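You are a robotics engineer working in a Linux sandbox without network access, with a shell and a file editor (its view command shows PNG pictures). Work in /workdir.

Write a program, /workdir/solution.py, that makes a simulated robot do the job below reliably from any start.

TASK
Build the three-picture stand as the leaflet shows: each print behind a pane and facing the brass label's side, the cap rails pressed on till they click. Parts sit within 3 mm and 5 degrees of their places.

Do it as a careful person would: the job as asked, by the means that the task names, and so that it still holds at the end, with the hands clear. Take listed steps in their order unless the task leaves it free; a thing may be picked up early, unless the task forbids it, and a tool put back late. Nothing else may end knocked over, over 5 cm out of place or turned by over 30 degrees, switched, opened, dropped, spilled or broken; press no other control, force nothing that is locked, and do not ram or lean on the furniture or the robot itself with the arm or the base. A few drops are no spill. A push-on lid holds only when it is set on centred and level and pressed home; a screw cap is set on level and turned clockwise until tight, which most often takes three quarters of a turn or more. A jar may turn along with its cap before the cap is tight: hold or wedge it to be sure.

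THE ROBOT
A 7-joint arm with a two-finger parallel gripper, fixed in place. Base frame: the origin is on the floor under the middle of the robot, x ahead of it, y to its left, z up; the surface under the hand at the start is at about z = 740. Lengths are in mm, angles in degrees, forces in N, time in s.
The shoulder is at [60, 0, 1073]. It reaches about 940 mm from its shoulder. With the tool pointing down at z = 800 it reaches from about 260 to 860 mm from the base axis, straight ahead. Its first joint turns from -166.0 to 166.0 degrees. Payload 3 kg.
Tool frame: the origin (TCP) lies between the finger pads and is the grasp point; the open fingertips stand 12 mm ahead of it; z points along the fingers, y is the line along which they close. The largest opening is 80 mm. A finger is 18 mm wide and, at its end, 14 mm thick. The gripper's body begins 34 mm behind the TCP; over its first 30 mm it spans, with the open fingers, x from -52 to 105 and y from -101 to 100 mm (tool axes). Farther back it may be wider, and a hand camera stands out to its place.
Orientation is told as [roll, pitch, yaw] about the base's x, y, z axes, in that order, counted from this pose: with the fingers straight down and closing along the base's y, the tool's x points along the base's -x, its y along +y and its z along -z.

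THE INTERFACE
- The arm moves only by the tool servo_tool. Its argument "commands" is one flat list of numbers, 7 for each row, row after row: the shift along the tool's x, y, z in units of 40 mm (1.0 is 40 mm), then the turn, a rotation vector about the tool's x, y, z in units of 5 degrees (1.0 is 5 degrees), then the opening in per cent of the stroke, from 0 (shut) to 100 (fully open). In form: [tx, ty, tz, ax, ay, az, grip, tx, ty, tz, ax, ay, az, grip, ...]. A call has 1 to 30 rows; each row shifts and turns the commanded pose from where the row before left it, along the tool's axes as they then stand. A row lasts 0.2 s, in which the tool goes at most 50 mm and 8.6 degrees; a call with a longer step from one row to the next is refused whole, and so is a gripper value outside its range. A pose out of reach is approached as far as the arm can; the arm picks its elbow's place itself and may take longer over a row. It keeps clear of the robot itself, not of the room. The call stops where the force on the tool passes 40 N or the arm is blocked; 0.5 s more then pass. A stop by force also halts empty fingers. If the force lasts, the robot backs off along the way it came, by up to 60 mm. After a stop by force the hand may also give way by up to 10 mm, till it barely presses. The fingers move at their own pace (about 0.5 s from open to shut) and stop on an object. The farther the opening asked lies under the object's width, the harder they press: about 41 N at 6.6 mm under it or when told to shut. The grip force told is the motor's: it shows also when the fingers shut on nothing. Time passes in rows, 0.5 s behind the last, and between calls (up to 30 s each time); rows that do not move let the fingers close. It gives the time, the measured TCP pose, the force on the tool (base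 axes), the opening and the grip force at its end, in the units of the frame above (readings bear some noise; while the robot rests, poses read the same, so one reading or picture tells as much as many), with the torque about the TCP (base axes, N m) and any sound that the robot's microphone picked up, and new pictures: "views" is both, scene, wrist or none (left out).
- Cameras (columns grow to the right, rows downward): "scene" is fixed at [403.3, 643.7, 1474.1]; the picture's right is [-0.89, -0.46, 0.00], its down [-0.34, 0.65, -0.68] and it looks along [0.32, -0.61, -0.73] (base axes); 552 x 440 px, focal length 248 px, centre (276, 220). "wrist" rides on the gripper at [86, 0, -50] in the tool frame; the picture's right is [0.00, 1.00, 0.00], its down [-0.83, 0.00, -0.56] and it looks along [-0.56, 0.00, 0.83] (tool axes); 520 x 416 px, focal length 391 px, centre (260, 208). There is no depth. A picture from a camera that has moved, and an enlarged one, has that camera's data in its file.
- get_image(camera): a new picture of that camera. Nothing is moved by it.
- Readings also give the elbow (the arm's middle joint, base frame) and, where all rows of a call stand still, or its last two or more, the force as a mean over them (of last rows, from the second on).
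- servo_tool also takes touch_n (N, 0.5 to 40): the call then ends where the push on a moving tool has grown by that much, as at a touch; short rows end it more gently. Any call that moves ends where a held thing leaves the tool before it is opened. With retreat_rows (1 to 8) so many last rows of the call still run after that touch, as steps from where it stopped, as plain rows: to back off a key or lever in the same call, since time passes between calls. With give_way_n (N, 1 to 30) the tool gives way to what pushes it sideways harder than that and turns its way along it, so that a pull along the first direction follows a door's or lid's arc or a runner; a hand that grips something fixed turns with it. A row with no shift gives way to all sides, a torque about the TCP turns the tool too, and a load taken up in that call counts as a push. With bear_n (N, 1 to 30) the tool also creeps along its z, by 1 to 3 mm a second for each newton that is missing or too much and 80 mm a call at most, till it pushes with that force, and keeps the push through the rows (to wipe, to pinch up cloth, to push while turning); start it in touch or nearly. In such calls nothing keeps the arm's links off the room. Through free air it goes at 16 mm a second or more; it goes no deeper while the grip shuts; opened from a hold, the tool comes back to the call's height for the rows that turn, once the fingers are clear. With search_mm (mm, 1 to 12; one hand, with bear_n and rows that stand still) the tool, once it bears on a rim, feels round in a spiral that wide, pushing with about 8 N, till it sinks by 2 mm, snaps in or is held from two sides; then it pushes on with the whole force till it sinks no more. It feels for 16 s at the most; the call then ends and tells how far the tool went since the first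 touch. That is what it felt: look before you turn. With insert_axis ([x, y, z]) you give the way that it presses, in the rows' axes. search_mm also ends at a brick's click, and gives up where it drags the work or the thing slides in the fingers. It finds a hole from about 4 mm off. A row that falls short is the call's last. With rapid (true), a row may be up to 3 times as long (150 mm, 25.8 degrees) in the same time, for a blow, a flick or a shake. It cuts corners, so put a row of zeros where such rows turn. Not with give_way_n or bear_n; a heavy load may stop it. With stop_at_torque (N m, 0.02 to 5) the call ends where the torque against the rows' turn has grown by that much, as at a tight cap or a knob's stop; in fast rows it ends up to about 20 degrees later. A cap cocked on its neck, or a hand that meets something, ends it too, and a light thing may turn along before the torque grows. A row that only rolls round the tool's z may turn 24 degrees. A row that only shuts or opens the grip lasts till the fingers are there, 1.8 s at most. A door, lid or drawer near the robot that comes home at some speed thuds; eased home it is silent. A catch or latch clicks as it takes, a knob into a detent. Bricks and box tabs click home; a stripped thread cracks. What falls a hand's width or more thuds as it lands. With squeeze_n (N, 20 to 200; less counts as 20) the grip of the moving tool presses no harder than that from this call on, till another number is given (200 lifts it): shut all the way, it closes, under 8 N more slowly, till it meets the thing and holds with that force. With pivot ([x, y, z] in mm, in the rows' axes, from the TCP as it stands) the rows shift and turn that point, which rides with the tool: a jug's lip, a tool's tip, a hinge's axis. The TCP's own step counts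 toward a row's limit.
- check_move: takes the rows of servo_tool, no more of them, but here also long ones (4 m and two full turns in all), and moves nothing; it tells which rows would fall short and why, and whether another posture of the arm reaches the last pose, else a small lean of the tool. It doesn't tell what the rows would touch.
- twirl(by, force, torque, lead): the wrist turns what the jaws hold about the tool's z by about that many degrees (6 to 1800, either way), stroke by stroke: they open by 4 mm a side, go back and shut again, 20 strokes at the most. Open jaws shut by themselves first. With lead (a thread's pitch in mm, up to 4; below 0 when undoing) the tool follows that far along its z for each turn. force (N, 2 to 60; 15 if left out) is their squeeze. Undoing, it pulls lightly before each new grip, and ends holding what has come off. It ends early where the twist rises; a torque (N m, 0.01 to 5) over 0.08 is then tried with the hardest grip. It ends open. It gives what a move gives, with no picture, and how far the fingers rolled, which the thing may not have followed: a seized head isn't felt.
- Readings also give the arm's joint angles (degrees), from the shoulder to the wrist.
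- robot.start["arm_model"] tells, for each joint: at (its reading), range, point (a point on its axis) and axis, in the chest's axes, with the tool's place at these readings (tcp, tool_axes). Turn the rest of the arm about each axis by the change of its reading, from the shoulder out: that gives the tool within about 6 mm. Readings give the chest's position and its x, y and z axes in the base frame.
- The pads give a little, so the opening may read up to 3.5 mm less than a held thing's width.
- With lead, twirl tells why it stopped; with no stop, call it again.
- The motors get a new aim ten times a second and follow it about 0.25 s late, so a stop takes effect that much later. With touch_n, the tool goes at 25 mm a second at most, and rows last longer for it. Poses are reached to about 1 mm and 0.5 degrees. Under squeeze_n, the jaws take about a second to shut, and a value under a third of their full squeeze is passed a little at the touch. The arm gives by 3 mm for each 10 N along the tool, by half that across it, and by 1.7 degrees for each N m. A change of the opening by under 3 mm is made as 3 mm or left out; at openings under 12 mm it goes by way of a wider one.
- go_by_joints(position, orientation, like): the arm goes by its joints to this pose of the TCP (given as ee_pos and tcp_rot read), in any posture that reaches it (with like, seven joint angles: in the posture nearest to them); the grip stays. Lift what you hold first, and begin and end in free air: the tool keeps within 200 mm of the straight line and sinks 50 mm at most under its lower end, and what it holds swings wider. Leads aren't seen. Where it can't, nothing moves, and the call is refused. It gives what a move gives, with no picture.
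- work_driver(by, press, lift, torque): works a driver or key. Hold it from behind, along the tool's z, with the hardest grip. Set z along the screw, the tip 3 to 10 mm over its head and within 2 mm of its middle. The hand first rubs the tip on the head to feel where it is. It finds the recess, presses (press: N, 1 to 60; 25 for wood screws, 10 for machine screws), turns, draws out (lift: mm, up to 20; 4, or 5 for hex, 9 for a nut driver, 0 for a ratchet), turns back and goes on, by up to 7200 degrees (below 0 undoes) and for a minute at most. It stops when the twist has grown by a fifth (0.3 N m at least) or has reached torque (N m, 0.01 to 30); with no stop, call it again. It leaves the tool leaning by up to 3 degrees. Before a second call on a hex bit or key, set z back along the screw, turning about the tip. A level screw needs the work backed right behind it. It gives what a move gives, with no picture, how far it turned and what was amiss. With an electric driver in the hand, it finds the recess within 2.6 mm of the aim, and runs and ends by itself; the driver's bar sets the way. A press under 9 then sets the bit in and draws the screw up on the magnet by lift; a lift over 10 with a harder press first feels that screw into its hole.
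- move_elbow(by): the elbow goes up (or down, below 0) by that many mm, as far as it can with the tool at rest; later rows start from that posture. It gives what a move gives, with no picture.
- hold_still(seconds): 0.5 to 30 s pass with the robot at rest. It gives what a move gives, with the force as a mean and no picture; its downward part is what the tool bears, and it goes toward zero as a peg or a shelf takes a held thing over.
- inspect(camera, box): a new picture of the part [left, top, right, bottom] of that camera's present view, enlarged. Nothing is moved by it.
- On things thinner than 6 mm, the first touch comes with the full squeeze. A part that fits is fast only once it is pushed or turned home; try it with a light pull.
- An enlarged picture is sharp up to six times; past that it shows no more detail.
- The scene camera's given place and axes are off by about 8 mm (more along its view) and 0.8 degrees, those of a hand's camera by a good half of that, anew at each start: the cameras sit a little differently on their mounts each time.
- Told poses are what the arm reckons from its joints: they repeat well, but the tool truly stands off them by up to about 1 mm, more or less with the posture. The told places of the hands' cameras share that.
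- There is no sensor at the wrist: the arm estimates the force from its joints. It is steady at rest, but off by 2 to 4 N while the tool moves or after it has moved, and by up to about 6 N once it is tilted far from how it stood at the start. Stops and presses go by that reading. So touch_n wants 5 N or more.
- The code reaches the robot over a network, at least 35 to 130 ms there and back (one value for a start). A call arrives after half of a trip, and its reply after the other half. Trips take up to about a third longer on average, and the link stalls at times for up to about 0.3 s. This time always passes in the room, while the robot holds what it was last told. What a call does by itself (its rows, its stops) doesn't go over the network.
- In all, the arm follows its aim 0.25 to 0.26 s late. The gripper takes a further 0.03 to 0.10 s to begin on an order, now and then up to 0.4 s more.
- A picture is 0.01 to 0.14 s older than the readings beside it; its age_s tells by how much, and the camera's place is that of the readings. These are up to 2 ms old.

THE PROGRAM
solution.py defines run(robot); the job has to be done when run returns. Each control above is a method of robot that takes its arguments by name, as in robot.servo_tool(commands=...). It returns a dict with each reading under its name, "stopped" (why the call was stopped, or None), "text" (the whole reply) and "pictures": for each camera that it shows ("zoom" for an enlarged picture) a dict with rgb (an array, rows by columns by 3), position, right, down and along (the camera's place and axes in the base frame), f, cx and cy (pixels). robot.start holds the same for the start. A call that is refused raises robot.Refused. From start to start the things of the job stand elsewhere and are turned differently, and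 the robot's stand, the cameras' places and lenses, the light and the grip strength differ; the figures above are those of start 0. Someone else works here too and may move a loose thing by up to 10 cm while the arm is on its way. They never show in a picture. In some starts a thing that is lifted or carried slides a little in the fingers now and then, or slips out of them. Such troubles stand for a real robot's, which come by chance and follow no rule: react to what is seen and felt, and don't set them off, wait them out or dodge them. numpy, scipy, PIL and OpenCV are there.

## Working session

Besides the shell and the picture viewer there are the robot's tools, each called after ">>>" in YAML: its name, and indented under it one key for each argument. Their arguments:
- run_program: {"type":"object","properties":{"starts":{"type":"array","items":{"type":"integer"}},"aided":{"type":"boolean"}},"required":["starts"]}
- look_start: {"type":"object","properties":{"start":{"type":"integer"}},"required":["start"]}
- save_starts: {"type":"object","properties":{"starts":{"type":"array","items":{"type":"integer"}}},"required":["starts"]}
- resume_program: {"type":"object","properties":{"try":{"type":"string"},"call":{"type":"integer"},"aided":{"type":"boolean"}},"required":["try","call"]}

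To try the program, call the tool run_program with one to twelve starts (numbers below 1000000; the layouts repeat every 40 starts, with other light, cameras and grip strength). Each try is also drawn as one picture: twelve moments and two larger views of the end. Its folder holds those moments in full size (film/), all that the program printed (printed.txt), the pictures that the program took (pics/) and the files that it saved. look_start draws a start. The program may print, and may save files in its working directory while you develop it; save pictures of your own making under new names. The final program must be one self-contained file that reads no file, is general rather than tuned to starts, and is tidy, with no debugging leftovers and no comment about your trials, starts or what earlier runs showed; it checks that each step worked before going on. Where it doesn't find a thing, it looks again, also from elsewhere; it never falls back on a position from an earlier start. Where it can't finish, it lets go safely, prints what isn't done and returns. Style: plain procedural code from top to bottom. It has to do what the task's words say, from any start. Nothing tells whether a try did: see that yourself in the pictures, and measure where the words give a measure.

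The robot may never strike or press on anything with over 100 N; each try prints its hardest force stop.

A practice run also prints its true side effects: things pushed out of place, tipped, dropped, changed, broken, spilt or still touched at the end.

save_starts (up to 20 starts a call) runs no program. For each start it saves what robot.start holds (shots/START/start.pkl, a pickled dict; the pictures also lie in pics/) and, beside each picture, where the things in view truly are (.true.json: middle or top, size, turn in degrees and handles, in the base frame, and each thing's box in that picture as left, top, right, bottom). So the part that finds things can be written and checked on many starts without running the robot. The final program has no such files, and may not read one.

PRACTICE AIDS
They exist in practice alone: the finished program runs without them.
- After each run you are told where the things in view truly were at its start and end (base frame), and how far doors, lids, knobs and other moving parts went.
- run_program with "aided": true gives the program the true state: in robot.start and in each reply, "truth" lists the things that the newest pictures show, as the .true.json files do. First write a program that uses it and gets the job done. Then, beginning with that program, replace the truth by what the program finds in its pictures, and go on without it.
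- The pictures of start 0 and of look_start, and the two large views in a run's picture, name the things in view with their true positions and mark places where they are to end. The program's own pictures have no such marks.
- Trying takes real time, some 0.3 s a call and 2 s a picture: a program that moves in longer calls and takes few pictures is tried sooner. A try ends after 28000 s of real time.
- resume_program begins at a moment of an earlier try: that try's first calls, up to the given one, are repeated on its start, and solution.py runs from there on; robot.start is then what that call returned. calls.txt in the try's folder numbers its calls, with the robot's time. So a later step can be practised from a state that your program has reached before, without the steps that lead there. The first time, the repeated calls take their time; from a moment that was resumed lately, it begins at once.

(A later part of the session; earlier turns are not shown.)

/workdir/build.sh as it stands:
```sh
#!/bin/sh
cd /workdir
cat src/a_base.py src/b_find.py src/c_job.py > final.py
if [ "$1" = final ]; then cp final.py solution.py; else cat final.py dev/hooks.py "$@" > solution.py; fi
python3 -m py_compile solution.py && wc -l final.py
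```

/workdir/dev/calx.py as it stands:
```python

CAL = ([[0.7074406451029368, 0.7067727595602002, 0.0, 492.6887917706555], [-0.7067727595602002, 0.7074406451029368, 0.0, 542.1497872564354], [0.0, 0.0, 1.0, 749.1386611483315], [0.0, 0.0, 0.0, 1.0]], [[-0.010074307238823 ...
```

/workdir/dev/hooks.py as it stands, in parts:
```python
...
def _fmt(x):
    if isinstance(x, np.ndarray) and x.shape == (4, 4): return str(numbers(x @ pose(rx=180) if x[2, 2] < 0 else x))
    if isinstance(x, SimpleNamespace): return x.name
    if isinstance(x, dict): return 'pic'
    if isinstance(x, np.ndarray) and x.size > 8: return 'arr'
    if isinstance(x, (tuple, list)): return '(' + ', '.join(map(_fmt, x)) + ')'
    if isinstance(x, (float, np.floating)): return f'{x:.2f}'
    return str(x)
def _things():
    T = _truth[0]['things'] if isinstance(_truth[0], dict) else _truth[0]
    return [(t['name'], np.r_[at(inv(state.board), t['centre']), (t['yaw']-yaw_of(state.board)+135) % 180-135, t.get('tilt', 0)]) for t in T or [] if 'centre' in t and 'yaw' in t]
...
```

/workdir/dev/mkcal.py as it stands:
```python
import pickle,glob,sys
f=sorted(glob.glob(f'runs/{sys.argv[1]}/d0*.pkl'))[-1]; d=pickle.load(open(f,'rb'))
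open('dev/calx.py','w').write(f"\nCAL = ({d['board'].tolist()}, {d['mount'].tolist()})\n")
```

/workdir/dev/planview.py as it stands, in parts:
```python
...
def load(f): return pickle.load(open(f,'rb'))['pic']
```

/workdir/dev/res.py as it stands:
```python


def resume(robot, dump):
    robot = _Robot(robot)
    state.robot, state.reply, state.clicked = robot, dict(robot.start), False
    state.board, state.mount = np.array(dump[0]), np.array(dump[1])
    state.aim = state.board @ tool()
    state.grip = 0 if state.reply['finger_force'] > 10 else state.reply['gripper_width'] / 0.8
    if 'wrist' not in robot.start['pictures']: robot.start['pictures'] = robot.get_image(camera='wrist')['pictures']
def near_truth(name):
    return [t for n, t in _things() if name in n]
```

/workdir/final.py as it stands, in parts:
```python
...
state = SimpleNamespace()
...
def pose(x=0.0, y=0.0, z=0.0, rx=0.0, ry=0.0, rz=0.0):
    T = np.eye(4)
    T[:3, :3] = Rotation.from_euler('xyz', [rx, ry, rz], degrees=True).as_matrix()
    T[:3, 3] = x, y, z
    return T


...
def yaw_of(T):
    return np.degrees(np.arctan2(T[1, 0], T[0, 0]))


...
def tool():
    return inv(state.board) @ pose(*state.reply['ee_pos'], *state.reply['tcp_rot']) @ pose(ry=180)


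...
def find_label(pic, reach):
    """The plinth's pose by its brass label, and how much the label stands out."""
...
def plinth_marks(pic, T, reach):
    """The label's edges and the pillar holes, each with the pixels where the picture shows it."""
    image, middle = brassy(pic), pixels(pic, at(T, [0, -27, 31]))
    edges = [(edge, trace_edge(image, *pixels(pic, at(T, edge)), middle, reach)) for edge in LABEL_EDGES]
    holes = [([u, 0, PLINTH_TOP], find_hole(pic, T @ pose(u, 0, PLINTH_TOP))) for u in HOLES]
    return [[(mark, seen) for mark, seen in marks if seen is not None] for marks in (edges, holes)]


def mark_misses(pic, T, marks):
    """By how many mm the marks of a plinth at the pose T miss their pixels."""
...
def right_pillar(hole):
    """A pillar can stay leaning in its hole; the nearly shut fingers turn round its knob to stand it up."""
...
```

>>> run_program:
  starts: [128,129,130,131,132,133,134,135,136,137,138,139]

```text
start 128: the program ran to its end; ended at 595 s after 379 calls; force stops 0; side effects: none; picture: runs/058_start128/film.png
truly, at the start (base frame, mm): grooved gilt frame middle [648.0, 394.0, 808.0], turned -45.0 degrees; red flower print middle [197.0, 692.0, 799.0], turned -45.0 degrees; acrylic pane middle [197.0, 847.0, 799.0], turned -45.0 degrees; grooved gilt frame middle [571.0, 316.0, 808.0], turned -45.0 degrees; blue flower print middle [119.0, 614.0, 799.0], turned -45.0 degrees; acrylic pane middle [119.0, 770.0, 799.0], turned -45.0 degrees; grooved gilt frame middle [493.0, 238.0, 808.0], turned -45.0 degrees; yellow flower print middle [275.0, 770.0, 799.0], turned -45.0 degrees; acrylic pane middle [41.0, 692.0, 799.0], turned -45.0 degrees; brass pillar middle [705.0, 295.0, 810.0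], turned -45.0 degrees; brass pillar middle [634.0, 224.0, 810.0], turned -45.0 degrees; cap rail middle [231.0, 528.0, 756.0], turned -41.0 degrees; cap rail middle [320.0, 440.0, 756.0], turned -48.0 degrees; cap rail middle [408.0, 351.0, 756.0], turned -43.0 degrees; mantel job board middle [383.0, 503.0, 754.0], turned -45.0 degrees; walnut plinth middle [422.0, 542.0, 764.0], turned -45.0 degrees
truly, at the end (base frame, mm): grooved gilt frame middle [350.0, 615.0, 824.0], turned -45.0 degrees; red flower print middle [351.0, 616.0, 832.0], turned -45.0 degrees; acrylic pane middle [493.0, 468.0, 832.0], turned -45.0 degrees; grooved gilt frame middle [422.0, 543.0, 824.0], turned -45.0 degrees; blue flower print middle [424.0, 544.0, 832.0], turned -45.0 degrees; acrylic pane middle [421.0, 541.0, 832.0], turned -45.0 degrees; grooved gilt frame middle [495.0, 470.0, 824.0], turned -45.0 degrees; yellow flower print middle [496.0, 472.0, 832.0], turned -45.0 degrees; acrylic pane middle [349.0, 613.0, 832.0], turned -45.0 degrees; brass pillar middle [542.0, 422.0, 826.0], turned -45.0 degrees; brass pillar middle [302.0, 663.0, 826.0], turned -45.0 degrees; cap rail middle [350.0, 615.0, 883.0], turned -45.0 degrees; cap rail middle [422.0, 543.0, 883.0], turned -45.0 degrees; cap rail middle [495.0, 470.0, 883.0], turned -45.0 degrees; mantel job board middle [383.0, 504.0, 754.0], turned -45.0 degrees; walnut plinth middle [422.0, 543.0, 764.0], turned -45.0 degrees
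The stand is built.
J [  27  -16  -35   48  -28    6 -124] [131  77  52 157  62  70  71]
t265 sheet ['stopped in row 4: the held thing left the tool; the commande']
   LOST at [-374.5 -165.2  223.5   -0.    -0.1    0.1]
t265 sheet seat False

start 129: the program ran to its end; ended at 772 s after 517 calls; force stops 0; side effects: none; picture: runs/058_start129/film.png
truly, at the start (base frame, mm): grooved gilt frame middle [648.0, 394.0, 808.0], turned -45.0 degrees; red flower print middle [197.0, 692.0, 799.0], turned -45.0 degrees; acrylic pane middle [197.0, 847.0, 799.0], turned -45.0 degrees; grooved gilt frame middle [571.0, 316.0, 808.0], turned -45.0 degrees; blue flower print middle [119.0, 614.0, 799.0], turned -45.0 degrees; acrylic pane middle [119.0, 770.0, 799.0], turned -45.0 degrees; grooved gilt frame middle [493.0, 238.0, 808.0], turned -45.0 degrees; yellow flower print middle [275.0, 770.0, 799.0], turned -45.0 degrees; acrylic pane middle [41.0, 692.0, 799.0], turned -45.0 degrees; brass pillar middle [705.0, 295.0, 810.0], turned -45.0 degrees; brass pillar middle [634.0, 224.0, 810.0], turned -45.0 degrees; cap rail middle [231.0, 528.0, 756.0], turned -41.0 degrees; cap rail middle [320.0, 440.0, 756.0], turned -48.0 degrees; cap rail middle [408.0, 351.0, 756.0], turned -43.0 degrees
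truly, at the end (base frame, mm): grooved gilt frame middle [350.0, 615.0, 824.0], turned -45.0 degrees; red flower print middle [351.0, 616.0, 832.0], turned -45.0 degrees; acrylic pane middle [493.0, 469.0, 832.0], turned -45.0 degrees; grooved gilt frame middle [422.0, 543.0, 824.0], turned -45.0 degrees; blue flower print middle [423.0, 544.0, 832.0], turned -45.0 degrees; acrylic pane middle [420.0, 541.0, 832.0], turned -45.0 degrees; grooved gilt frame middle [495.0, 470.0, 824.0], turned -45.0 degrees; yellow flower print middle [497.0, 472.0, 832.0], turned -45.0 degrees; acrylic pane middle [348.0, 613.0, 832.0], turned -45.0 degrees; brass pillar middle [543.0, 422.0, 826.0], turned -45.0 degrees; brass pillar middle [302.0, 663.0, 826.0], turned -45.0 degrees; cap rail middle [350.0, 615.0, 883.0], turned -45.0 degrees; cap rail middle [422.0, 543.0, 883.0], turned -45.0 degrees; cap rail middle [495.0, 470.0, 883.0], turned -45.0 degrees; mantel job board middle [383.0, 503.0, 754.0], turned -45.0 degrees; walnut plinth middle [422.0, 543.0, 764.0], turned -45.0 degrees
The stand is built.
J [  11  -15  -33   50  -42    6 -120] [130  78  54 158  58  74  81]
t377 sheet lower 59.75
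t380 sheet lower 59.95
t382 sheet lower 63.75
t384 sheet lower 63.85
t388 sheet lower 63.85
t391 sheet lower 60.45
t394 sheet lower 60.25
t397 sheet lower 60.05
t399 sheet lower 60.35
t401 sheet lower 60.15
t403 sheet lower 60.25
t405 sheet lower 63.55
t408 sheet lower 63.65
t410 sheet lower 60.25

start 130: the program ran to its end; ended at 549 s after 342 calls; force stops 0; side effects: none; picture: runs/058_start130/film.png
truly, at the start (base frame, mm): grooved gilt frame middle [613.0, 358.0, 808.0], turned -45.0 degrees; red flower print middle [161.0, 656.0, 799.0], turned -45.0 degrees; acrylic pane middle [161.0, 812.0, 799.0], turned -45.0 degrees; grooved gilt frame middle [535.0, 281.0, 808.0], turned -45.0 degrees; blue flower print middle [84.0, 579.0, 799.0], turned -45.0 degrees; acrylic pane middle [84.0, 734.0, 799.0], turned -45.0 degrees; grooved gilt frame middle [458.0, 203.0, 808.0], turned -45.0 degrees; yellow flower print middle [239.0, 734.0, 799.0], turned -45.0 degrees; acrylic pane middle [6.0, 656.0, 799.0], turned -45.0 degrees; brass pillar middle [670.0, 260.0, 810.0], turned -45.0 degrees; brass pillar middle [599.0, 189.0, 810.0], turned -45.0 degrees; cap rail middle [196.0, 493.0, 756.0], turned -41.0 degrees; cap rail middle [284.0, 404.0, 756.0], turned -48.0 degrees; cap rail middle [361.0, 322.0, 756.0], turned 15.0 degrees; mantel job board middle [348.0, 468.0, 754.0], turned -45.0 degrees; walnut plinth middle [387.0, 507.0, 764.0], turned -45.0 degrees
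truly, at the end (base frame, mm): grooved gilt frame middle [314.0, 579.0, 824.0], turned -45.0 degrees; red flower print middle [316.0, 581.0, 832.0], turned -45.0 degrees; acrylic pane middle [457.0, 434.0, 832.0], turned -45.0 degrees; grooved gilt frame middle [387.0, 507.0, 824.0], turned -45.0 degrees; blue flower print middle [389.0, 509.0, 832.0], turned -45.0 degrees; acrylic pane middle [386.0, 506.0, 832.0], turned -45.0 degrees; grooved gilt frame middle [459.0, 435.0, 824.0], turned -45.0 degrees; yellow flower print middle [461.0, 437.0, 832.0], turned -45.0 degrees; acrylic pane middle [313.0, 578.0, 832.0], turned -45.0 degrees; brass pillar middle [507.0, 387.0, 826.0], turned -45.0 degrees; brass pillar middle [267.0, 627.0, 826.0], turned -45.0 degrees; cap rail middle [314.0, 579.0, 883.0], turned -45.0 degrees; cap rail middle [387.0, 507.0, 883.0], turned -45.0 degrees; cap rail middle [459.0, 435.0, 883.0], turned 135.0 degrees; mantel job board middle [348.0, 468.0, 754.0], turned -45.0 degrees; walnut plinth middle [387.0, 507.0, 764.0], turned -45.0 degrees
The stand is built.
J [   8  -25  -17   52  -34   11 -117] [101  70  41 166  11  65  74]

start 131: the program ran to its end; ended at 557 s after 350 calls; force stops 0; side effects: none; picture: runs/058_start131/film.png
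truly, at the start (base frame, mm): grooved gilt frame middle [613.0, 358.0, 808.0], turned -45.0 degrees; red flower print middle [161.0, 656.0, 799.0], turned -45.0 degrees; acrylic pane middle [161.0, 812.0, 799.0], turned -45.0 degrees; grooved gilt frame middle [535.0, 281.0, 808.0], turned -45.0 degrees; blue flower print middle [84.0, 579.0, 799.0], turned -45.0 degrees; acrylic pane middle [84.0, 734.0, 799.0], turned -45.0 degrees; grooved gilt frame middle [458.0, 203.0, 808.0], turned -45.0 degrees; yellow flower print middle [239.0, 734.0, 799.0], turned -45.0 degrees; acrylic pane middle [6.0, 656.0, 799.0], turned -45.0 degrees; brass pillar middle [670.0, 260.0, 810.0], turned -45.0 degrees; brass pillar middle [599.0, 189.0, 810.0], turned -45.0 degrees; cap rail middle [209.0, 481.0, 756.0], turned 7.0 degrees; cap rail middle [284.0, 404.0, 756.0], turned -48.0 degrees; cap rail middle [373.0, 316.0, 756.0], turned -43.0 degrees; walnut plinth middle [387.0, 507.0, 764.0], turned -45.0 degrees; mantel job board middle [348.0, 468.0, 754.0], turned -45.0 degrees
truly, at the end (base frame, mm): grooved gilt frame middle [315.0, 580.0, 824.0], turned -45.0 degrees; red flower print middle [316.0, 581.0, 832.0], turned -45.0 degrees; acrylic pane middle [458.0, 433.0, 832.0], turned -45.0 degrees; grooved gilt frame middle [387.0, 508.0, 824.0], turned -45.0 degrees; blue flower print middle [388.0, 509.0, 832.0], turned -45.0 degrees; acrylic pane middle [385.0, 506.0, 832.0], turned -45.0 degrees; grooved gilt frame middle [459.0, 435.0, 824.0], turned -45.0 degrees; yellow flower print middle [460.0, 437.0, 832.0], turned -45.0 degrees; acrylic pane middle [313.0, 578.0, 832.0], turned -45.0 degrees; brass pillar middle [507.0, 387.0, 826.0], turned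 -45.0 degrees; brass pillar middle [269.0, 626.0, 827.0], turned -48.0 degrees; cap rail middle [315.0, 580.0, 883.0], turned 135.0 degrees; cap rail middle [387.0, 508.0, 883.0], turned -45.0 degrees; cap rail middle [459.0, 435.0, 883.0], turned -45.0 degrees; mantel job board middle [348.0, 468.0, 754.0], turned -45.0 degrees; walnut plinth middle [387.0, 507.0, 764.0], turned -45.0 degrees
The stand is built.
J [  20  -24  -21   53  -37   11 -122] [119  69  42 166  15  65  78]
t110 frame lower 9.52
t114 frame lower 13.32
t222 sheet lower 15.02

start 132: the program ran to its end; ended at 511 s after 321 calls; force stops 0; side effects: none; picture: runs/058_start132/film.png
truly, at the start (base frame, mm): grooved gilt frame middle [684.0, 288.0, 808.0], turned -45.0 degrees; red flower print middle [232.0, 586.0, 799.0], turned -45.0 degrees; acrylic pane middle [232.0, 741.0, 799.0], turned -45.0 degrees; grooved gilt frame middle [606.0, 210.0, 808.0], turned -45.0 degrees; blue flower print middle [154.0, 508.0, 799.0], turned -45.0 degrees; acrylic pane middle [154.0, 664.0, 799.0], turned -45.0 degrees; grooved gilt frame middle [528.0, 132.0, 808.0], turned -45.0 degrees; yellow flower print middle [310.0, 664.0, 799.0], turned -45.0 degrees; acrylic pane middle [77.0, 586.0, 799.0], turned -45.0 degrees; brass pillar middle [740.0, 189.0, 810.0], turned -45.0 degrees; brass pillar middle [670.0, 118.0, 810.0], turned -45.0 degrees; cap rail middle [267.0, 422.0, 756.0], turned -41.0 degrees; cap rail middle [354.0, 317.0, 756.0], turned -119.0 degrees; cap rail middle [443.0, 245.0, 756.0], turned -43.0 degrees; mantel job board middle [419.0, 397.0, 754.0], turned -45.0 degrees; walnut plinth middle [457.0, 436.0, 764.0], turned -45.0 degrees
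truly, at the end (base frame, mm): grooved gilt frame middle [385.0, 509.0, 824.0], turned -45.0 degrees; red flower print middle [387.0, 511.0, 832.0], turned -45.0 degrees; acrylic pane middle [529.0, 363.0, 832.0], turned -45.0 degrees; grooved gilt frame middle [457.0, 436.0, 824.0], turned -45.0 degrees; blue flower print middle [459.0, 439.0, 832.0], turned -45.0 degrees; acrylic pane middle [455.0, 435.0, 832.0], turned -45.0 degrees; grooved gilt frame middle [530.0, 364.0, 824.0], turned -45.0 degrees; yellow flower print middle [532.0, 366.0, 832.0], turned -45.0 degrees; acrylic pane middle [383.0, 508.0, 832.0], turned -45.0 degrees; brass pillar middle [578.0, 316.0, 826.0], turned -45.0 degrees; brass pillar middle [338.0, 556.0, 826.0], turned -45.0 degrees; cap rail middle [385.0, 509.0, 883.0], turned -45.0 degrees; cap rail middle [457.0, 436.0, 883.0], turned -45.0 degrees; cap rail middle [530.0, 364.0, 883.0], turned -45.0 degrees; mantel job board middle [419.0, 397.0, 754.0], turned -45.0 degrees; walnut plinth middle [458.0, 436.0, 764.0], turned -45.0 degrees
The stand is built.
J [   0  -15  -17   67  -34   13 -128] [ 76  59  38 157  11  65  66]

start 133: the program ran to its end; ended at 570 s after 355 calls; force stops 0; side effects: none; picture: runs/058_start133/film.png
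truly, at the start (base frame, mm): grooved gilt frame middle [719.0, 323.0, 808.0], turned -45.0 degrees; red flower print middle [268.0, 621.0, 799.0], turned -45.0 degrees; acrylic pane middle [268.0, 777.0, 799.0], turned -45.0 degrees; grooved gilt frame middle [641.0, 245.0, 808.0], turned -45.0 degrees; blue flower print middle [190.0, 543.0, 799.0], turned -45.0 degrees; acrylic pane middle [190.0, 699.0, 799.0], turned -45.0 degrees; grooved gilt frame middle [564.0, 168.0, 808.0], turned -45.0 degrees; yellow flower print middle [345.0, 699.0, 799.0], turned -45.0 degrees; acrylic pane middle [112.0, 621.0, 799.0], turned -45.0 degrees; brass pillar middle [776.0, 224.0, 810.0], turned -45.0 degrees; brass pillar middle [705.0, 153.0, 810.0], turned -45.0 degrees; cap rail middle [286.0, 465.0, 756.0], turned -28.0 degrees; cap rail middle [410.0, 363.0, 756.0], turned 135.0 degrees; cap rail middle [479.0, 281.0, 756.0], turned -43.0 degrees; mantel job board middle [454.0, 433.0, 754.0], turned -45.0 degrees; walnut plinth middle [493.0, 472.0, 764.0], turned -45.0 degrees
truly, at the end (base frame, mm): grooved gilt frame middle [421.0, 544.0, 824.0], turned -45.0 degrees; red flower print middle [422.0, 545.0, 832.0], turned -45.0 degrees; acrylic pane middle [563.0, 399.0, 832.0], turned -45.0 degrees; grooved gilt frame middle [493.0, 472.0, 824.0], turned -45.0 degrees; blue flower print middle [495.0, 473.0, 832.0], turned -45.0 degrees; acrylic pane middle [491.0, 470.0, 832.0], turned -45.0 degrees; grooved gilt frame middle [565.0, 400.0, 824.0], turned -45.0 degrees; yellow flower print middle [567.0, 402.0, 832.0], turned -45.0 degrees; acrylic pane middle [419.0, 543.0, 832.0], turned -45.0 degrees; brass pillar middle [613.0, 351.0, 826.0],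 turned -45.0 degrees; brass pillar middle [373.0, 592.0, 826.0], turned -45.0 degrees; cap rail middle [421.0, 544.0, 883.0], turned -45.0 degrees; cap rail middle [493.0, 472.0, 883.0], turned 135.0 degrees; cap rail middle [565.0, 400.0, 883.0], turned -45.0 degrees; mantel job board middle [454.0, 433.0, 754.0], turned -45.0 degrees; walnut plinth middle [493.0, 472.0, 764.0], turned -45.0 degrees
The stand is built.
J [   9   -7  -11   53  -39   17 -128] [ 86  67  33 149  14  69  67]

start 134: the program ran to its end; ended at 510 s after 321 calls; force stops 0; side effects: none; picture: runs/058_start134/film.png
truly, at the start (base frame, mm): grooved gilt frame middle [648.0, 323.0, 808.0], turned -45.0 degrees; red flower print middle [197.0, 621.0, 799.0], turned -45.0 degrees; acrylic pane middle [197.0, 777.0, 799.0], turned -45.0 degrees; grooved gilt frame middle [571.0, 245.0, 808.0], turned -45.0 degrees; blue flower print middle [119.0, 543.0, 799.0], turned -45.0 degrees; acrylic pane middle [119.0, 699.0, 799.0], turned -45.0 degrees; grooved gilt frame middle [493.0, 168.0, 808.0], turned -45.0 degrees; yellow flower print middle [275.0, 699.0, 799.0], turned -45.0 degrees; acrylic pane middle [41.0, 621.0, 799.0], turned -45.0 degrees; brass pillar middle [705.0, 224.0, 810.0], turned -45.0 degrees; brass pillar middle [634.0, 153.0, 810.0], turned -45.0 degrees; cap rail middle [231.0, 457.0, 756.0], turned -41.0 degrees; cap rail middle [332.0, 353.0, 756.0], turned 44.0 degrees; cap rail middle [408.0, 281.0, 756.0], turned -43.0 degrees; walnut plinth middle [422.0, 472.0, 764.0], turned -45.0 degrees; mantel job board middle [383.0, 433.0, 754.0], turned -45.0 degrees
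truly, at the end (base frame, mm): grooved gilt frame middle [350.0, 544.0, 824.0], turned -45.0 degrees; red flower print middle [351.0, 546.0, 832.0], turned -45.0 degrees; acrylic pane middle [493.0, 398.0, 832.0], turned -45.0 degrees; grooved gilt frame middle [422.0, 472.0, 824.0], turned -45.0 degrees; blue flower print middle [424.0, 473.0, 832.0], turned -45.0 degrees; acrylic pane middle [420.0, 470.0, 832.0], turned -45.0 degrees; grooved gilt frame middle [494.0, 400.0, 824.0], turned -45.0 degrees; yellow flower print middle [496.0, 402.0, 832.0], turned -45.0 degrees; acrylic pane middle [348.0, 543.0, 832.0], turned -45.0 degrees; brass pillar middle [542.0, 352.0, 826.0], turned -45.0 degrees; brass pillar middle [302.0, 592.0, 826.0], turned -45.0 degrees; cap rail middle [350.0, 544.0, 883.0], turned -45.0 degrees; cap rail middle [422.0, 472.0, 883.0], turned 135.0 degrees; cap rail middle [494.0, 400.0, 883.0], turned -45.0 degrees; mantel job board middle [383.0, 433.0, 754.0], turned -45.0 degrees; walnut plinth middle [422.0, 472.0, 764.0], turned -45.0 degrees
The stand is built.
J [  12  -20  -13   53  -39   11 -128] [ 86  66  47 161  14  66  72]
t271 sheet lower 44.52
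t274 sheet lower 44.82

start 135: the program ran to its end; ended at 505 s after 322 calls; force stops 0; side effects: none; picture: runs/058_start135/film.png
truly, at the start (base frame, mm): grooved gilt frame middle [648.0, 323.0, 808.0], turned -45.0 degrees; red flower print middle [197.0, 621.0, 799.0], turned -45.0 degrees; acrylic pane middle [197.0, 777.0, 799.0], turned -45.0 degrees; grooved gilt frame middle [571.0, 245.0, 808.0], turned -45.0 degrees; blue flower print middle [119.0, 543.0, 799.0], turned -45.0 degrees; acrylic pane middle [119.0, 699.0, 799.0], turned -45.0 degrees; grooved gilt frame middle [493.0, 168.0, 808.0], turned -45.0 degrees; yellow flower print middle [275.0, 699.0, 799.0], turned -45.0 degrees; acrylic pane middle [41.0, 621.0, 799.0], turned -45.0 degrees; brass pillar middle [705.0, 224.0, 810.0], turned -45.0 degrees; brass pillar middle [634.0, 153.0, 810.0], turned -45.0 degrees; cap rail middle [231.0, 457.0, 756.0], turned -41.0 degrees; cap rail middle [320.0, 369.0, 756.0], turned -48.0 degrees; cap rail middle [408.0, 281.0, 756.0], turned -43.0 degrees
truly, at the end (base frame, mm): grooved gilt frame middle [350.0, 544.0, 824.0], turned -45.0 degrees; red flower print middle [352.0, 546.0, 832.0], turned -45.0 degrees; acrylic pane middle [493.0, 399.0, 832.0], turned -45.0 degrees; grooved gilt frame middle [422.0, 472.0, 824.0], turned -45.0 degrees; blue flower print middle [424.0, 474.0, 832.0], turned -45.0 degrees; acrylic pane middle [421.0, 471.0, 832.0], turned -45.0 degrees; grooved gilt frame middle [494.0, 400.0, 824.0], turned -45.0 degrees; yellow flower print middle [496.0, 401.0, 832.0], turned -45.0 degrees; acrylic pane middle [349.0, 542.0, 832.0], turned -45.0 degrees; brass pillar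 middle [542.0, 351.0, 826.0], turned -45.0 degrees; brass pillar middle [302.0, 592.0, 826.0], turned -45.0 degrees; cap rail middle [350.0, 544.0, 883.0], turned -45.0 degrees; cap rail middle [422.0, 472.0, 883.0], turned -45.0 degrees; cap rail middle [494.0, 400.0, 883.0], turned -45.0 degrees; mantel job board middle [383.0, 433.0, 754.0], turned -45.0 degrees; walnut plinth middle [422.0, 472.0, 764.0], turned -45.0 degrees
The stand is built.
J [  -5  -20  -16   51  -40   13 -124] [ 73  69  42 161  10  68  78]

start 136: the program ran to its end; ended at 533 s after 332 calls; force stops 0; side effects: none; picture: runs/058_start136/film.png
truly, at the start (base frame, mm): grooved gilt frame middle [637.0, -180.0, 808.0], turned -90.0 degrees; red flower print middle [528.0, 350.0, 799.0], turned -90.0 degrees; acrylic pane middle [638.0, 460.0, 799.0], turned -90.0 degrees; grooved gilt frame middle [527.0, -180.0, 808.0], turned -90.0 degrees; blue flower print middle [418.0, 350.0, 799.0], turned -90.0 degrees; acrylic pane middle [528.0, 460.0, 799.0], turned -90.0 degrees; grooved gilt frame middle [417.0, -180.0, 808.0], turned -90.0 degrees; yellow flower print middle [638.0, 350.0, 799.0], turned -90.0 degrees; acrylic pane middle [418.0, 460.0, 799.0], turned -90.0 degrees; brass pillar middle [607.0, -290.0, 810.0], turned -90.0 degrees; brass pillar middle [507.0, -290.0, 810.0], turned -90.0 degrees; cap rail middle [434.0, 218.0, 756.0], turned 87.0 degrees; cap rail middle [437.0, 85.0, 756.0], turned -93.0 degrees; cap rail middle [437.0, -40.0, 756.0], turned -88.0 degrees
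truly, at the end (base frame, mm): grooved gilt frame middle [582.0, 187.0, 824.0], turned -90.0 degrees; red flower print middle [584.0, 187.0, 832.0], turned -90.0 degrees; acrylic pane middle [580.0, -17.0, 832.0], turned -90.0 degrees; grooved gilt frame middle [582.0, 85.0, 824.0], turned -90.0 degrees; blue flower print middle [584.0, 86.0, 832.0], turned -90.0 degrees; acrylic pane middle [579.0, 86.0, 832.0], turned -90.0 degrees; grooved gilt frame middle [582.0, -16.0, 824.0], turned -90.0 degrees; yellow flower print middle [584.0, -16.0, 832.0], turned -90.0 degrees; acrylic pane middle [579.0, 187.0, 832.0], turned -90.0 degrees; brass pillar middle [582.0, -85.0, 826.0], turned -90.0 degrees; brass pillar middle [582.0, 255.0, 826.0], turned -90.0 degrees; cap rail middle [582.0, 187.0, 883.0], turned 90.0 degrees; cap rail middle [582.0, 85.0, 883.0], turned -90.0 degrees; cap rail middle [582.0, -16.0, 883.0], turned -90.0 degrees; mantel job board middle [527.0, 85.0, 754.0], turned -90.0 degrees; walnut plinth middle [582.0, 85.0, 764.0], turned -90.0 degrees
The stand is built.
J [-128  -60    6   75  -45    6 -126] [ 10  48 148 171  55  63  81]

start 137: the program ran to its end; ended at 552 s after 367 calls; force stops 0; side effects: none; picture: runs/058_start137/film.png
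truly, at the start (base frame, mm): grooved gilt frame middle [613.0, 288.0, 808.0], turned -45.0 degrees; red flower print middle [161.0, 586.0, 799.0], turned -45.0 degrees; acrylic pane middle [161.0, 741.0, 799.0], turned -45.0 degrees; grooved gilt frame middle [535.0, 210.0, 808.0], turned -45.0 degrees; blue flower print middle [84.0, 508.0, 799.0], turned -45.0 degrees; acrylic pane middle [84.0, 664.0, 799.0], turned -45.0 degrees; grooved gilt frame middle [457.0, 132.0, 808.0], turned -45.0 degrees; yellow flower print middle [239.0, 664.0, 799.0], turned -45.0 degrees; acrylic pane middle [6.0, 586.0, 799.0], turned -45.0 degrees; brass pillar middle [670.0, 189.0, 810.0], turned -45.0 degrees; brass pillar middle [599.0, 118.0, 810.0], turned -45.0 degrees; cap rail middle [196.0, 422.0, 756.0], turned -41.0 degrees; cap rail middle [274.0, 339.0, 756.0], turned 56.0 degrees; cap rail middle [373.0, 245.0, 756.0], turned -43.0 degrees; walnut plinth middle [387.0, 436.0, 764.0], turned -45.0 degrees; mantel job board middle [348.0, 397.0, 754.0], turned -45.0 degrees
truly, at the end (base frame, mm): grooved gilt frame middle [315.0, 509.0, 824.0], turned -45.0 degrees; red flower print middle [316.0, 511.0, 832.0], turned -45.0 degrees; acrylic pane middle [457.0, 363.0, 832.0], turned -45.0 degrees; grooved gilt frame middle [387.0, 437.0, 824.0], turned -45.0 degrees; blue flower print middle [388.0, 439.0, 832.0], turned -45.0 degrees; acrylic pane middle [385.0, 435.0, 832.0], turned -45.0 degrees; grooved gilt frame middle [459.0, 365.0, 824.0], turned -45.0 degrees; yellow flower print middle [461.0, 367.0, 832.0], turned -45.0 degrees; acrylic pane middle [312.0, 507.0, 832.0], turned -45.0 degrees; brass pillar middle [507.0, 316.0, 826.0], turned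 -45.0 degrees; brass pillar middle [267.0, 556.0, 826.0], turned -45.0 degrees; cap rail middle [315.0, 509.0, 883.0], turned -45.0 degrees; cap rail middle [387.0, 437.0, 883.0], turned 135.0 degrees; cap rail middle [459.0, 365.0, 883.0], turned -45.0 degrees; mantel job board middle [348.0, 397.0, 754.0], turned -45.0 degrees; walnut plinth middle [387.0, 436.0, 764.0], turned -45.0 degrees
The stand is built.
J [   1  -29  -17   73  -45    6 -124] [ 78  57  66 169  22  60  76]
t283 sheet lower 44.70
t287 sheet lower 44.50
t324 sheet lower 44.70
t327 sheet lower 44.70
t360 frame lower 7.10
t364 frame lower 7.30
t367 frame lower 6.20
t372 frame lower 4.30

start 138: the program ran to its end; ended at 543 s after 336 calls; force stops 0; side effects: none; picture: runs/058_start138/film.png
truly, at the start (base frame, mm): grooved gilt frame middle [330.0, 687.0, 808.0], turned 0.0 degrees; red flower print middle [-200.0, 578.0, 799.0], turned 0.0 degrees; acrylic pane middle [-310.0, 688.0, 799.0], turned 0.0 degrees; grooved gilt frame middle [330.0, 577.0, 808.0], turned 0.0 degrees; blue flower print middle [-200.0, 468.0, 799.0], turned 0.0 degrees; acrylic pane middle [-310.0, 578.0, 799.0], turned 0.0 degrees; grooved gilt frame middle [330.0, 467.0, 808.0], turned 0.0 degrees; yellow flower print middle [-200.0, 688.0, 799.0], turned 0.0 degrees; acrylic pane middle [-310.0, 468.0, 799.0], turned 0.0 degrees; brass pillar middle [440.0, 657.0, 810.0], turned 0.0 degrees; brass pillar middle [440.0, 557.0, 810.0], turned 0.0 degrees; cap rail middle [-60.0, 487.0, 756.0], turned 4.0 degrees; cap rail middle [95.0, 492.0, 756.0], turned 108.0 degrees; cap rail middle [190.0, 487.0, 756.0], turned 2.0 degrees
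truly, at the end (base frame, mm): grooved gilt frame middle [-36.0, 632.0, 824.0], turned 0.0 degrees; red flower print middle [-36.0, 634.0, 832.0], turned 0.0 degrees; acrylic pane middle [168.0, 630.0, 832.0], turned 0.0 degrees; grooved gilt frame middle [66.0, 632.0, 824.0], turned 0.0 degrees; blue flower print middle [66.0, 635.0, 832.0], turned 0.0 degrees; acrylic pane middle [65.0, 630.0, 832.0], turned 0.0 degrees; grooved gilt frame middle [167.0, 632.0, 824.0], turned 0.0 degrees; yellow flower print middle [168.0, 634.0, 832.0], turned 0.0 degrees; acrylic pane middle [-36.0, 630.0, 832.0], turned 0.0 degrees; brass pillar middle [235.0, 632.0, 826.0], turned 0.0 degrees; brass pillar middle [-105.0, 632.0, 826.0], turned 0.0 degrees; cap rail middle [-36.0, 632.0, 883.0], turned 0.0 degrees; cap rail middle [66.0, 632.0, 883.0], turned 180.0 degrees; cap rail middle [167.0, 632.0, 883.0], turned 0.0 degrees; mantel job board middle [65.0, 577.0, 754.0], turned 0.0 degrees; walnut plinth middle [65.0, 632.0, 764.0], turned 0.0 degrees
The stand is built.
J [  24   -8   -3   57  -72   16 -130] [119  66 100 147  11  78  79]

start 139: the program ran to its end; ended at 521 s after 327 calls; force stops 0; side effects: none; picture: runs/058_start139/film.png
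truly, at the start (base frame, mm): grooved gilt frame middle [613.0, 288.0, 808.0], turned -45.0 degrees; red flower print middle [161.0, 586.0, 799.0], turned -45.0 degrees; acrylic pane middle [161.0, 741.0, 799.0], turned -45.0 degrees; grooved gilt frame middle [535.0, 210.0, 808.0], turned -45.0 degrees; blue flower print middle [84.0, 508.0, 799.0], turned -45.0 degrees; acrylic pane middle [84.0, 664.0, 799.0], turned -45.0 degrees; grooved gilt frame middle [457.0, 132.0, 808.0], turned -45.0 degrees; yellow flower print middle [239.0, 664.0, 799.0], turned -45.0 degrees; acrylic pane middle [6.0, 586.0, 799.0], turned -45.0 degrees; brass pillar middle [670.0, 189.0, 810.0], turned -45.0 degrees; brass pillar middle [599.0, 118.0, 810.0], turned -45.0 degrees; cap rail middle [196.0, 422.0, 756.0], turned -41.0 degrees; cap rail middle [313.0, 333.0, 756.0], turned -94.0 degrees; cap rail middle [376.0, 228.0, 756.0], turned -90.0 degrees; mantel job board middle [348.0, 397.0, 754.0], turned -45.0 degrees; walnut plinth middle [387.0, 436.0, 764.0], turned -45.0 degrees
truly, at the end (base frame, mm): grooved gilt frame middle [315.0, 509.0, 824.0], turned -45.0 degrees; red flower print middle [316.0, 511.0, 832.0], turned -45.0 degrees; acrylic pane middle [458.0, 362.0, 832.0], turned -45.0 degrees; grooved gilt frame middle [387.0, 437.0, 824.0], turned -45.0 degrees; blue flower print middle [388.0, 439.0, 832.0], turned -45.0 degrees; acrylic pane middle [385.0, 435.0, 832.0], turned -45.0 degrees; grooved gilt frame middle [459.0, 364.0, 824.0], turned -45.0 degrees; yellow flower print middle [461.0, 365.0, 832.0], turned -45.0 degrees; acrylic pane middle [313.0, 507.0, 832.0], turned -45.0 degrees; brass pillar middle [507.0, 316.0, 826.0], turned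 -45.0 degrees; brass pillar middle [267.0, 556.0, 826.0], turned -45.0 degrees; cap rail middle [315.0, 509.0, 883.0], turned -45.0 degrees; cap rail middle [387.0, 437.0, 883.0], turned -45.0 degrees; cap rail middle [459.0, 364.0, 883.0], turned -45.0 degrees; mantel job board middle [348.0, 397.0, 754.0], turned -45.0 degrees; walnut plinth middle [387.0, 436.0, 764.0], turned -45.0 degrees
The stand is built.
J [  -7  -32  -32   72  -47   10 -124] [ 84  59  55 168  23  61  74]
t140 sheet lower 92.20
t145 sheet lower 92.90
```

```bash
cd /workdir; grep -A14 ">> stand_pillar" runs/058_start131/log.txt | cut -c1-190; awk '{d=$2-p; p=$2; printf "%s:%.1f%s ", $1, d, ($4=="servo_tool"?"":"("substr($4,1,4)")")}' runs/058_start131/calls.txt | fold -w 220 | tail -3; echo; grep -B4 -A42 "t377\|^\[377" runs/058_start129/log.txt | cut -c1-170; python3 dev/mkcal.py 058_start131
```

```text
[465 #296] >> stand_pillar -75 -170
[470 #300]    match_edges [375. -75.   0.   0.   0.   0.] -> ([374.3 -70.2   0.    0.    0.    3.6], 0.70) 
[480 #305]    take pillar [374.3 -75.   90.5  -0.    0.    0. ] -> True tool [373.5 -74.9 115.2   0.1  -0.1   0.3] F [-0.   1.3 -0.3] w 11.5
[491 #310]    lower [-170.    0.  112.   -0.    0.    0.] 53.50 -> -1.68 tool [-169.9    0.2  110.3    0.4    0.1    0.1] F [-0.8  0.1  1.5] w 11.2
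[491 #310]    seat pillar [-170.    0.  112.   -0.    0.    0.] 8.50 -> True 
[499 #316]    feel_down [-170.     0.   145.5   -0.     0.    -0. ] 12 -> 5.72 tool [-170.2    0.6  151.2    0.3    0.1    0.1] F [-1.8  1.2 10.8] w 0.0
[500 #317]    check_height pillar -170 139 -> None 
[510 #323]    stand_pillar -75 -170 -> None 
[510 #323] >> stand_pillar 25 170
[516 #327]    match_edges [375.  25.   0.   0.   0.   0.] -> ([374.6  28.5   0.    0.    0.    3.6], 0.74) 
[526 #332]    take pillar [374.6  25.   90.5  -0.    0.    0. ] -> True tool [375.1  25.2 115.1  -0.    0.   -0. ] F [-0.7  0.4 -0.1] w 11.5
[535 #336]    lower [170.   0. 112.  -0.   0.   0.] 53.50 -> -3.68 tool [169.7   0.1 108.3  -0.    0.   -0. ] F [ 1.1  0.1 -0.2] w 11.5
[535 #336]    seat pillar [170.   0. 112.  -0.   0.   0.] 8.50 -> True 
[544 #342]    feel_down [170.    0.  145.5  -0.    0.   -0. ] 12 -> 5.62 tool [169.7   0.4 151.1   0.6  -0.1   0.1] F [-1.6  0.8  0.7] w 0.0
[544 #343]    check_height pillar 170 139 -> None 
[554 #349]    stand_pillar 25 170 -> None 
8 288:0.8 289:3.7 290:2.6 291:1.7 292:0.9 293:0.8 294:1.2 295:3.0 296:0.7 297:0.9(move) 298:3.4 299:0.9 300:0.1(insp) 301:3.6 302:0.8 303:2.6 304:1.1 305:1.2 306:4.8 307:0.9 308:0.8 309:0.8 310:3.9 311:1.1 312:1.2 313:1.
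1 314:1.1 315:1.2 316:2.8 317:0.7 318:2.2 319:2.2 320:1.2 321:2.3 322:1.2 323:0.8 324:0.8(move) 325:4.3 326:1.0 327:0.1(insp) 328:4.1 329:0.8 330:2.4 331:1.9 332:1.2 333:3.1 334:1.0 335:0.8 336:3.5 337:1.2 338:1.2 339:0.
9 340:1.2 341:1.2 342:3.0 343:0.8 344:2.2 345:2.1 346:1.2 347:2.4 348:1.4 349:0.7 350:3.0 
[349 #214]    seat pane [-366. -165.   83.   -0.   40.    0.] 20 -> True 
[351 #216]    bring_nearer pane -374.68 55 -> True 
[358 #220]    match_edges [-375. -165.    0.    0.    0.    0.] -> ([-374.9 -165.     0.     0.     0.     0.3], 0.52) 
[368 #227]    take pane [-374.9 -165.    70.    -0.     0.     0. ] -> True tool [-375.  -164.6   94.5   -0.1    0.     0.1] F [-2.1  2.8 -4.2] w 1.6
[377 #231]    lower [102.   -2.2 151.   -0.    0.    0. ] 90.00 -> 59.75 tool [102.   -1.4 210.8  -0.2   0.1  -0.1] F [ 0.9 -1.1 -0.6] w 1.6
[380 #233]    lower [102.   -7.2 151.   -0.    0.    0. ] 79.75 -> 59.95 tool [101.7  -6.8 211.   -0.3   0.2  -0.1] F [ 0.2 -0.1 -1.4] w 1.6
[382 #235]    lower [102.   -2.2 151.   -0.    0.    0. ] 63.95 -> 63.75 tool [102.5  -1.3 214.8  -0.3   0.   -0.2] F [ 0.3 -0.9  0.9] w 1.6
[384 #237]    lower [102.   -2.9 151.   -0.    0.    0. ] 63.95 -> 63.85 tool [102.6  -1.8 214.9  -0.3   0.   -0.2] F [ 0.4  0.3 -1.2] w 1.6
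[388 #241]    lower [102.   -1.5 151.   -0.    0.    0. ] 63.95 -> 63.85 tool [102.6  -0.8 214.9  -0.3   0.   -0.1] F [-2.6  0.1  1. ] w 1.6
[391 #244]    lower [100.7  -2.2 151.   -0.    0.    0. ] 63.95 -> 60.45 tool [100.4  -1.8 211.5  -0.3   0.2  -0.1] F [-2.   1.2 -0.3] w 1.6
[394 #246]    lower [103.3  -2.2 151.   -0.    0.    0. ] 63.95 -> 60.25 tool [102.5  -1.6 211.3  -0.2   0.4  -0.1] F [-0.8 -0.2 -2. ] w 1.6
[397 #249]    lower [102.   -3.6 151.   -0.    0.    0. ] 63.95 -> 60.05 tool [101.7  -3.  211.1  -0.2   0.3  -0.1] F [ 0.7 -1.3  0.1] w 1.6
[399 #251]    lower [102.   -0.8 151.   -0.    0.    0. ] 63.95 -> 60.35 tool [102.2   0.4 211.4  -0.2   0.3  -0.1] F [-1.3  1.3  0.6] w 1.6
[401 #253]    lower [100.7  -2.9 151.   -0.    0.    0. ] 63.95 -> 60.15 tool [101.5  -2.2 211.2  -0.2   0.3  -0.1] F [-0.4  2.5 -0.7] w 1.6
[403 #255]    lower [100.7  -1.5 151.   -0.    0.    0. ] 63.95 -> 60.25 tool [100.9  -0.6 211.3  -0.2   0.3  -0. ] F [-0.4  0.4 -0.9] w 1.6
[405 #257]    lower [103.3  -2.9 151.   -0.    0.    0. ] 63.95 -> 63.55 tool [102.8  -2.  214.6  -0.1   0.   -0.1] F [-0.7  1.3  0. ] w 1.6
[408 #259]    lower [103.3  -1.5 151.   -0.    0.    0. ] 63.95 -> 63.65 tool [103.3  -0.4 214.7  -0.1   0.   -0.1] F [-0.3 -0.3 -0.5] w 1.6
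[410 #261]    lower [100.7  -3.6 151.   -0.    0.    0. ] 63.95 -> 60.25 tool [100.6  -3.  211.3  -0.2   0.1  -0.1] F [-0.9  0.1  1.2] w 1.6
[412 #263]    lower [100.7  -0.8 151.   -0.    0.    0. ] 63.95 -> 60.45 tool [ 99.9  -0.2 211.5  -0.1   0.1  -0.1] F [-0.6  0.6 -1.7] w 1.6
[415 #266]    lower [103.3  -3.6 151.   -0.    0.    0. ] 63.95 -> 62.45 tool [103.7  -3.7 213.5  -0.2   0.1  -0.1] F [ 0.3 -0.1 -1.3] w 1.6
[417 #268]    lower [103.3  -0.8 151.   -0.    0.    0. ] 63.95 -> 63.05 tool [103.8   0.1 214.1  -0.1   0.   -0.1] F [-0.6  1.6 -0.6] w 1.6
[419 #270]    lower [ 99.4  -2.2 151.   -0.    0.    0. ] 63.95 -> 61.95 tool [100.   -2.2 213.   -0.2  -0.2  -0.1] F [-2.3  0.4 -0.9] w 1.6
[422 #273]    lower [104.6  -2.2 151.   -0.    0.    0. ] 63.95 -> 61.85 tool [104.7  -2.2 212.9  -0.2  -0.2  -0.1] F [-0.3  1.1  0.5] w 1.6
[424 #275]    lower [ 99.4  -2.9 151.   -0.    0.    0. ] 63.95 -> 60.45 tool [ 99.4  -2.9 211.5   0.2   0.1  -0.1] F [ 0.5  1.5 -0.2] w 1.6
[427 #277]    lower [ 99.4  -1.5 151.   -0.    0.    0. ] 63.95 -> 61.85 tool [100.   -1.4 212.9   0.2  -0.2  -0.1] F [-1.  0. -1.] w 1.6
[429 #279]    lower [104.6  -2.9 151.   -0.    0.    0. ] 63.95 -> 62.05 tool [104.7  -2.9 213.1   0.2  -0.1  -0.1] F [-1.7  0.  -1.4] w 1.6
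[431 #281]    lower [104.6  -1.5 151.   -0.    0.    0. ] 63.95 -> 61.65 tool [104.6  -1.2 212.7   0.2  -0.2  -0.1] F [-1.1 -0.7 -0.3] w 1.6
[433 #283]    lower [ 98.1  -2.2 151.   -0.    0.    0. ] 63.95 -> 60.95 tool [ 98.   -1.7 212.    0.4   0.2  -0.1] F [-0.  -0.4  1.2] w 1.6
[435 #285]    lower [105.9  -2.2 151.   -0.    0.    0. ] 63.95 -> 61.95 tool [105.8  -2.  213.   -0.   -0.1  -0.1] F [-0.8  1.  -0.2] w 1.6
[437 #287]    lower [ 98.1  -2.9 151.   -0.    0.    0. ] 63.95 -> 60.85 tool [ 98.5  -2.9 211.9  -0.   -0.1  -0.1] F [-1.   1.7 -1.3] w 1.6
[440 #289]    lower [ 98.1  -1.5 151.   -0.    0.    0. ] 63.95 -> 60.95 tool [ 98.6  -1.5 212.   -0.   -0.1  -0.1] F [-0.3 -1.  -0.4] w 1.6
[442 #291]    lower [105.9  -2.9 151.   -0.    0.    0. ] 63.95 -> 61.75 tool [105.7  -2.8 212.8  -0.   -0.1  -0.1] F [-1.9 -1.5 -1.4] w 1.6
[444 #293]    lower [105.9  -1.5 151.   -0.    0.    0. ] 63.95 -> 61.75 tool [105.9  -1.2 212.8   0.1  -0.2  -0.1] F [-0.7  1.1 -0.9] w 1.6
[444 #293]    seat pane [102.   -2.2 151.   -0.    0.    0. ] 45.00 -> False 
[452 #297]    lower [-374.9 -165.    70.    -0.     0.     0. ] 59 -> 36.35 tool [-375.1 -164.7  106.4   -0.3   -0.2    0.2] F [-0.8  0.4 -0.5] w 1.6
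[455 #299]    lower [-374.9 -170.    70.    -0.     0.     0. ] 56.35 -> 36.45 tool [-374.9 -170.2  106.5   -0.2   -0.2    0.2] F [ 0.3  1.7 -1.3] w 1.6
[457 #301]    lower [-374.9 -165.    70.    -0.     0.     0. ] 40.45 -> 36.25 tool [-374.9 -165.5  106.3   -0.3   -0.2    0.2] F [-0.1 -1.3 -0.3] w 1.6
[460 #303]    lower [-374.9 -165.7   70.    -0.     0.     0. ] 40.45 -> 36.35 tool [-374.8 -165.6  106.4   -0.3   -0.2    0.2] F [-1.1 -1.5  0.4] w 1.6
[462 #305]    lower [-374.9 -164.3   70.    -0.     0.     0. ] 40.45 -> 35.65 tool [-375.  -164.2  105.7   -0.2   -0.2    0.2] F [-1.   2.7 -2.2] w 1.6
[464 #307]    lower [-376.2 -165.    70.    -0.     0.     0. ] 40.45 -> 36.35 tool [-375.7 -165.6  106.4   -0.3   -0.2    0.2] F [-0.1  0.4  0.5] w 1.6
[466 #309]    lower [-373.6 -165.    70.    -0.     0.     0. ] 40.45 -> 36.35 tool [-373.8 -164.9  106.4   -0.3   -0.1    0.2] F [ 0.3 -0.1  0.4] w 1.6
[469 #311]    lower [-374.9 -166.4   70.    -0.     0.     0. ] 40.45 -> 36.15 tool [-375.3 -166.1  106.2   -0.3   -0.2    0.2] F [ 0.4  0.8 -0.5] w 1.6
[472 #313]    lower [-374.9 -163.6   70.    -0.     0.     0. ] 40.45 -> 16.05 tool [-375.  -163.4   86.1   -0.3   -0.2    0.2] F [-0.3  1.6  1. ] w 1.6
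[472 #313]    seat pane [-374.9 -165.    70.    -0.     0.     0. ] 14 -> True 
[474 #315] >> measure_plinth
[538 #369]    measure_plinth -> None [421.6 542.4 748.3   0.    0.  -45.1] mount [-1.3 -2.2  2.6  0.3 -0.3  0.2]
[544 #373]    match_edges [-375. -165.    0.    0.    0.    0.] -> ([-372.7 -166.4    0.     0.     0.     0.6], 0.58) 
```

```bash
cd /workdir; ls runs/058_start129/*.pkl | sed 's/.*\///' | tr '\n' ' '; cat > dev/remeas.py <<'EOF'
import glob,pickle,sys
import numpy as np
exec(open('/workdir/final.py').read())
np.set_printoptions(suppress=True, precision=2, linewidth=200)
run_,first=sys.argv[1],int(sys.argv[2])
D=[pickle.load(open(glob.glob(f'/workdir/runs/{run_}/d{n:03d}_*.pkl')[0],'rb')) for n in range(first,first+9)]
print('first', find_label(D[0]['pic'],60)[0][:3,3], yaw_of(find_label(D[0]['pic'],60)[0]), find_label(D[0]['pic'],60)[1])
pics=[d['pic'] for d in D[1:]]
L=[find_label(p,25) for p in pics]
for T,s in L: print(T[:2,3], round(yaw_of(T),1), round(float(s),2))
marks=[plinth_marks(p,T,4) for p,(T,s) in zip(pics,L)]
def fitted(x): return [dict(pic, pose=pic['pose'] @ pose(*x[:6])) for pic in pics], pose(*x[6:9], rz=x[9])
def misses(x):
    moved, plinth = fitted(x)
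    return np.concatenate([x[:3] / 30, x[3:6] / 3] + [mark_misses(p, plinth, m) for p, m in zip(moved, marks)])
fit = least_squares(misses, np.zeros(10), loss='soft_l1', f_scale=0.3); print(fit.x)
moved, plinth = fitted(fit.x)
marks = [plinth_marks(pic, plinth, 2.5) for pic in moved]
fit = least_squares(misses, fit.x, loss='soft_l1', f_scale=0.3); print(fit.x, len(fit.fun), np.percentile(abs(fit.fun),80))
moved, plinth = fitted(fit.x)
for p,m in zip(moved,marks): print(len(m[0]),len(m[1]),mark_misses(p,plinth,m))
cv2.imwrite('/workdir/pics/remeas.png', np.vstack([np.hstack([np.asarray(d['pic']['rgb'])[::2,::2,::-1] for d in D[i:i+3]]) for i in (0,3,6)]))
EOF
python3 dev/remeas.py 058_start129 22; cat > dev/y.py <<'EOF'

def st(tag):
    for cam in ('wrist', 'scene'):
        r = state.robot.get_image(camera=cam)
        T = [t for n, t in _things() if 'pillar' in n and t[0] < 0]
        if T: print(tag, cam, _fmt(tool()), T[0]); return
def run(robot):
    resume(robot, CAL); _tag[0] = 'x'
    st('start'); right_pillar(-170); st('righted'); right_pillar(-170); st('righted')
EOF
./build.sh dev/res.py dev/calx.py dev/y.py
```

```text
d001_plinth.pkl d002_plinth.pkl d003_plinth.pkl d004_plinth.pkl d005_plinth.pkl d006_plinth.pkl d007_plinth.pkl d008_plinth.pkl d009_plinth.pkl d010_frame.pkl d011_frame.pkl d012_frame.pkl d013_sheet.pkl d014_sheet.pkl d015_sheet.pkl d016_sheet.pkl d017_sheet.pkl d018_sheet.pkl d019_sheet.pkl d020_sheet.pkl d021_plinth.pkl d022_plinth.pkl d023_plinth.pkl d024_plinth.pkl d025_plinth.pkl d026_plinth.pkl d027_plinth.pkl d028_plinth.pkl d029_plinth.pkl d030_plinth.pkl d031_plinth.pkl d032_plinth.pkl d033_plinth.pkl d034_plinth.pkl d035_plinth.pkl d036_plinth.pkl d037_plinth.pkl d038_plinth.pkl d039_plinth.pkl d040_frame.pkl d041_frame.pkl d042_frame.pkl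 d043_frame.pkl d044_frame.pkl d045_frame.pkl d046_pillar.pkl d047_pillar.pkl first [  1. -23.   0.] 0.0 0.45665383
[  2.09 -22.04] -1.0 0.51
[  2. -22.] 0.0 0.53
[0.61 7.99] -1.0 0.27
[-25.59   6.56] 1.0 0.33
[  0.93 -24.97] 2.0 0.25
[-25.   6.] 0.0 0.31
[  1. -24.] 0.0 0.43
[  2.09 -22.04] -1.0 0.49
[ -3.07  -0.27   2.82  -0.05   0.75  -2.66   1.72 -22.11  -0.59   3.04]
[ -4.76  -0.65   1.88  -0.04   1.06  -1.68   1.99 -22.63  -0.91   1.82] 64 0.6030451363558077
4 0 [ 0.62  0.52 -0.01 -0.26 -0.02 -0.15  0.64  0.62]
4 0 [ 0.11  0.11 -0.17 -0.21  0.24  0.25  0.23  0.18]
0 1 [-0.39  0.06]
3 1 [ 0.18 -1.61  0.55  1.4   0.4   0.22 -0.7  -1.37]
3 1 [ 0.22  0.05  0.14  0.05  0.12  0.01 -0.03  2.23]
2 1 [ 0.35  0.26  0.15  0.08 -4.33 -0.04]
4 0 [-0.36 -0.23  0.1  -0.15  0.1   0.19 -0.11 -0.  ]
4 1 [ 0.69  0.38 -0.34 -0.59 -0.86 -0.89 -0.44 -0.38 -1.14  0.3 ]
800 final.py
```

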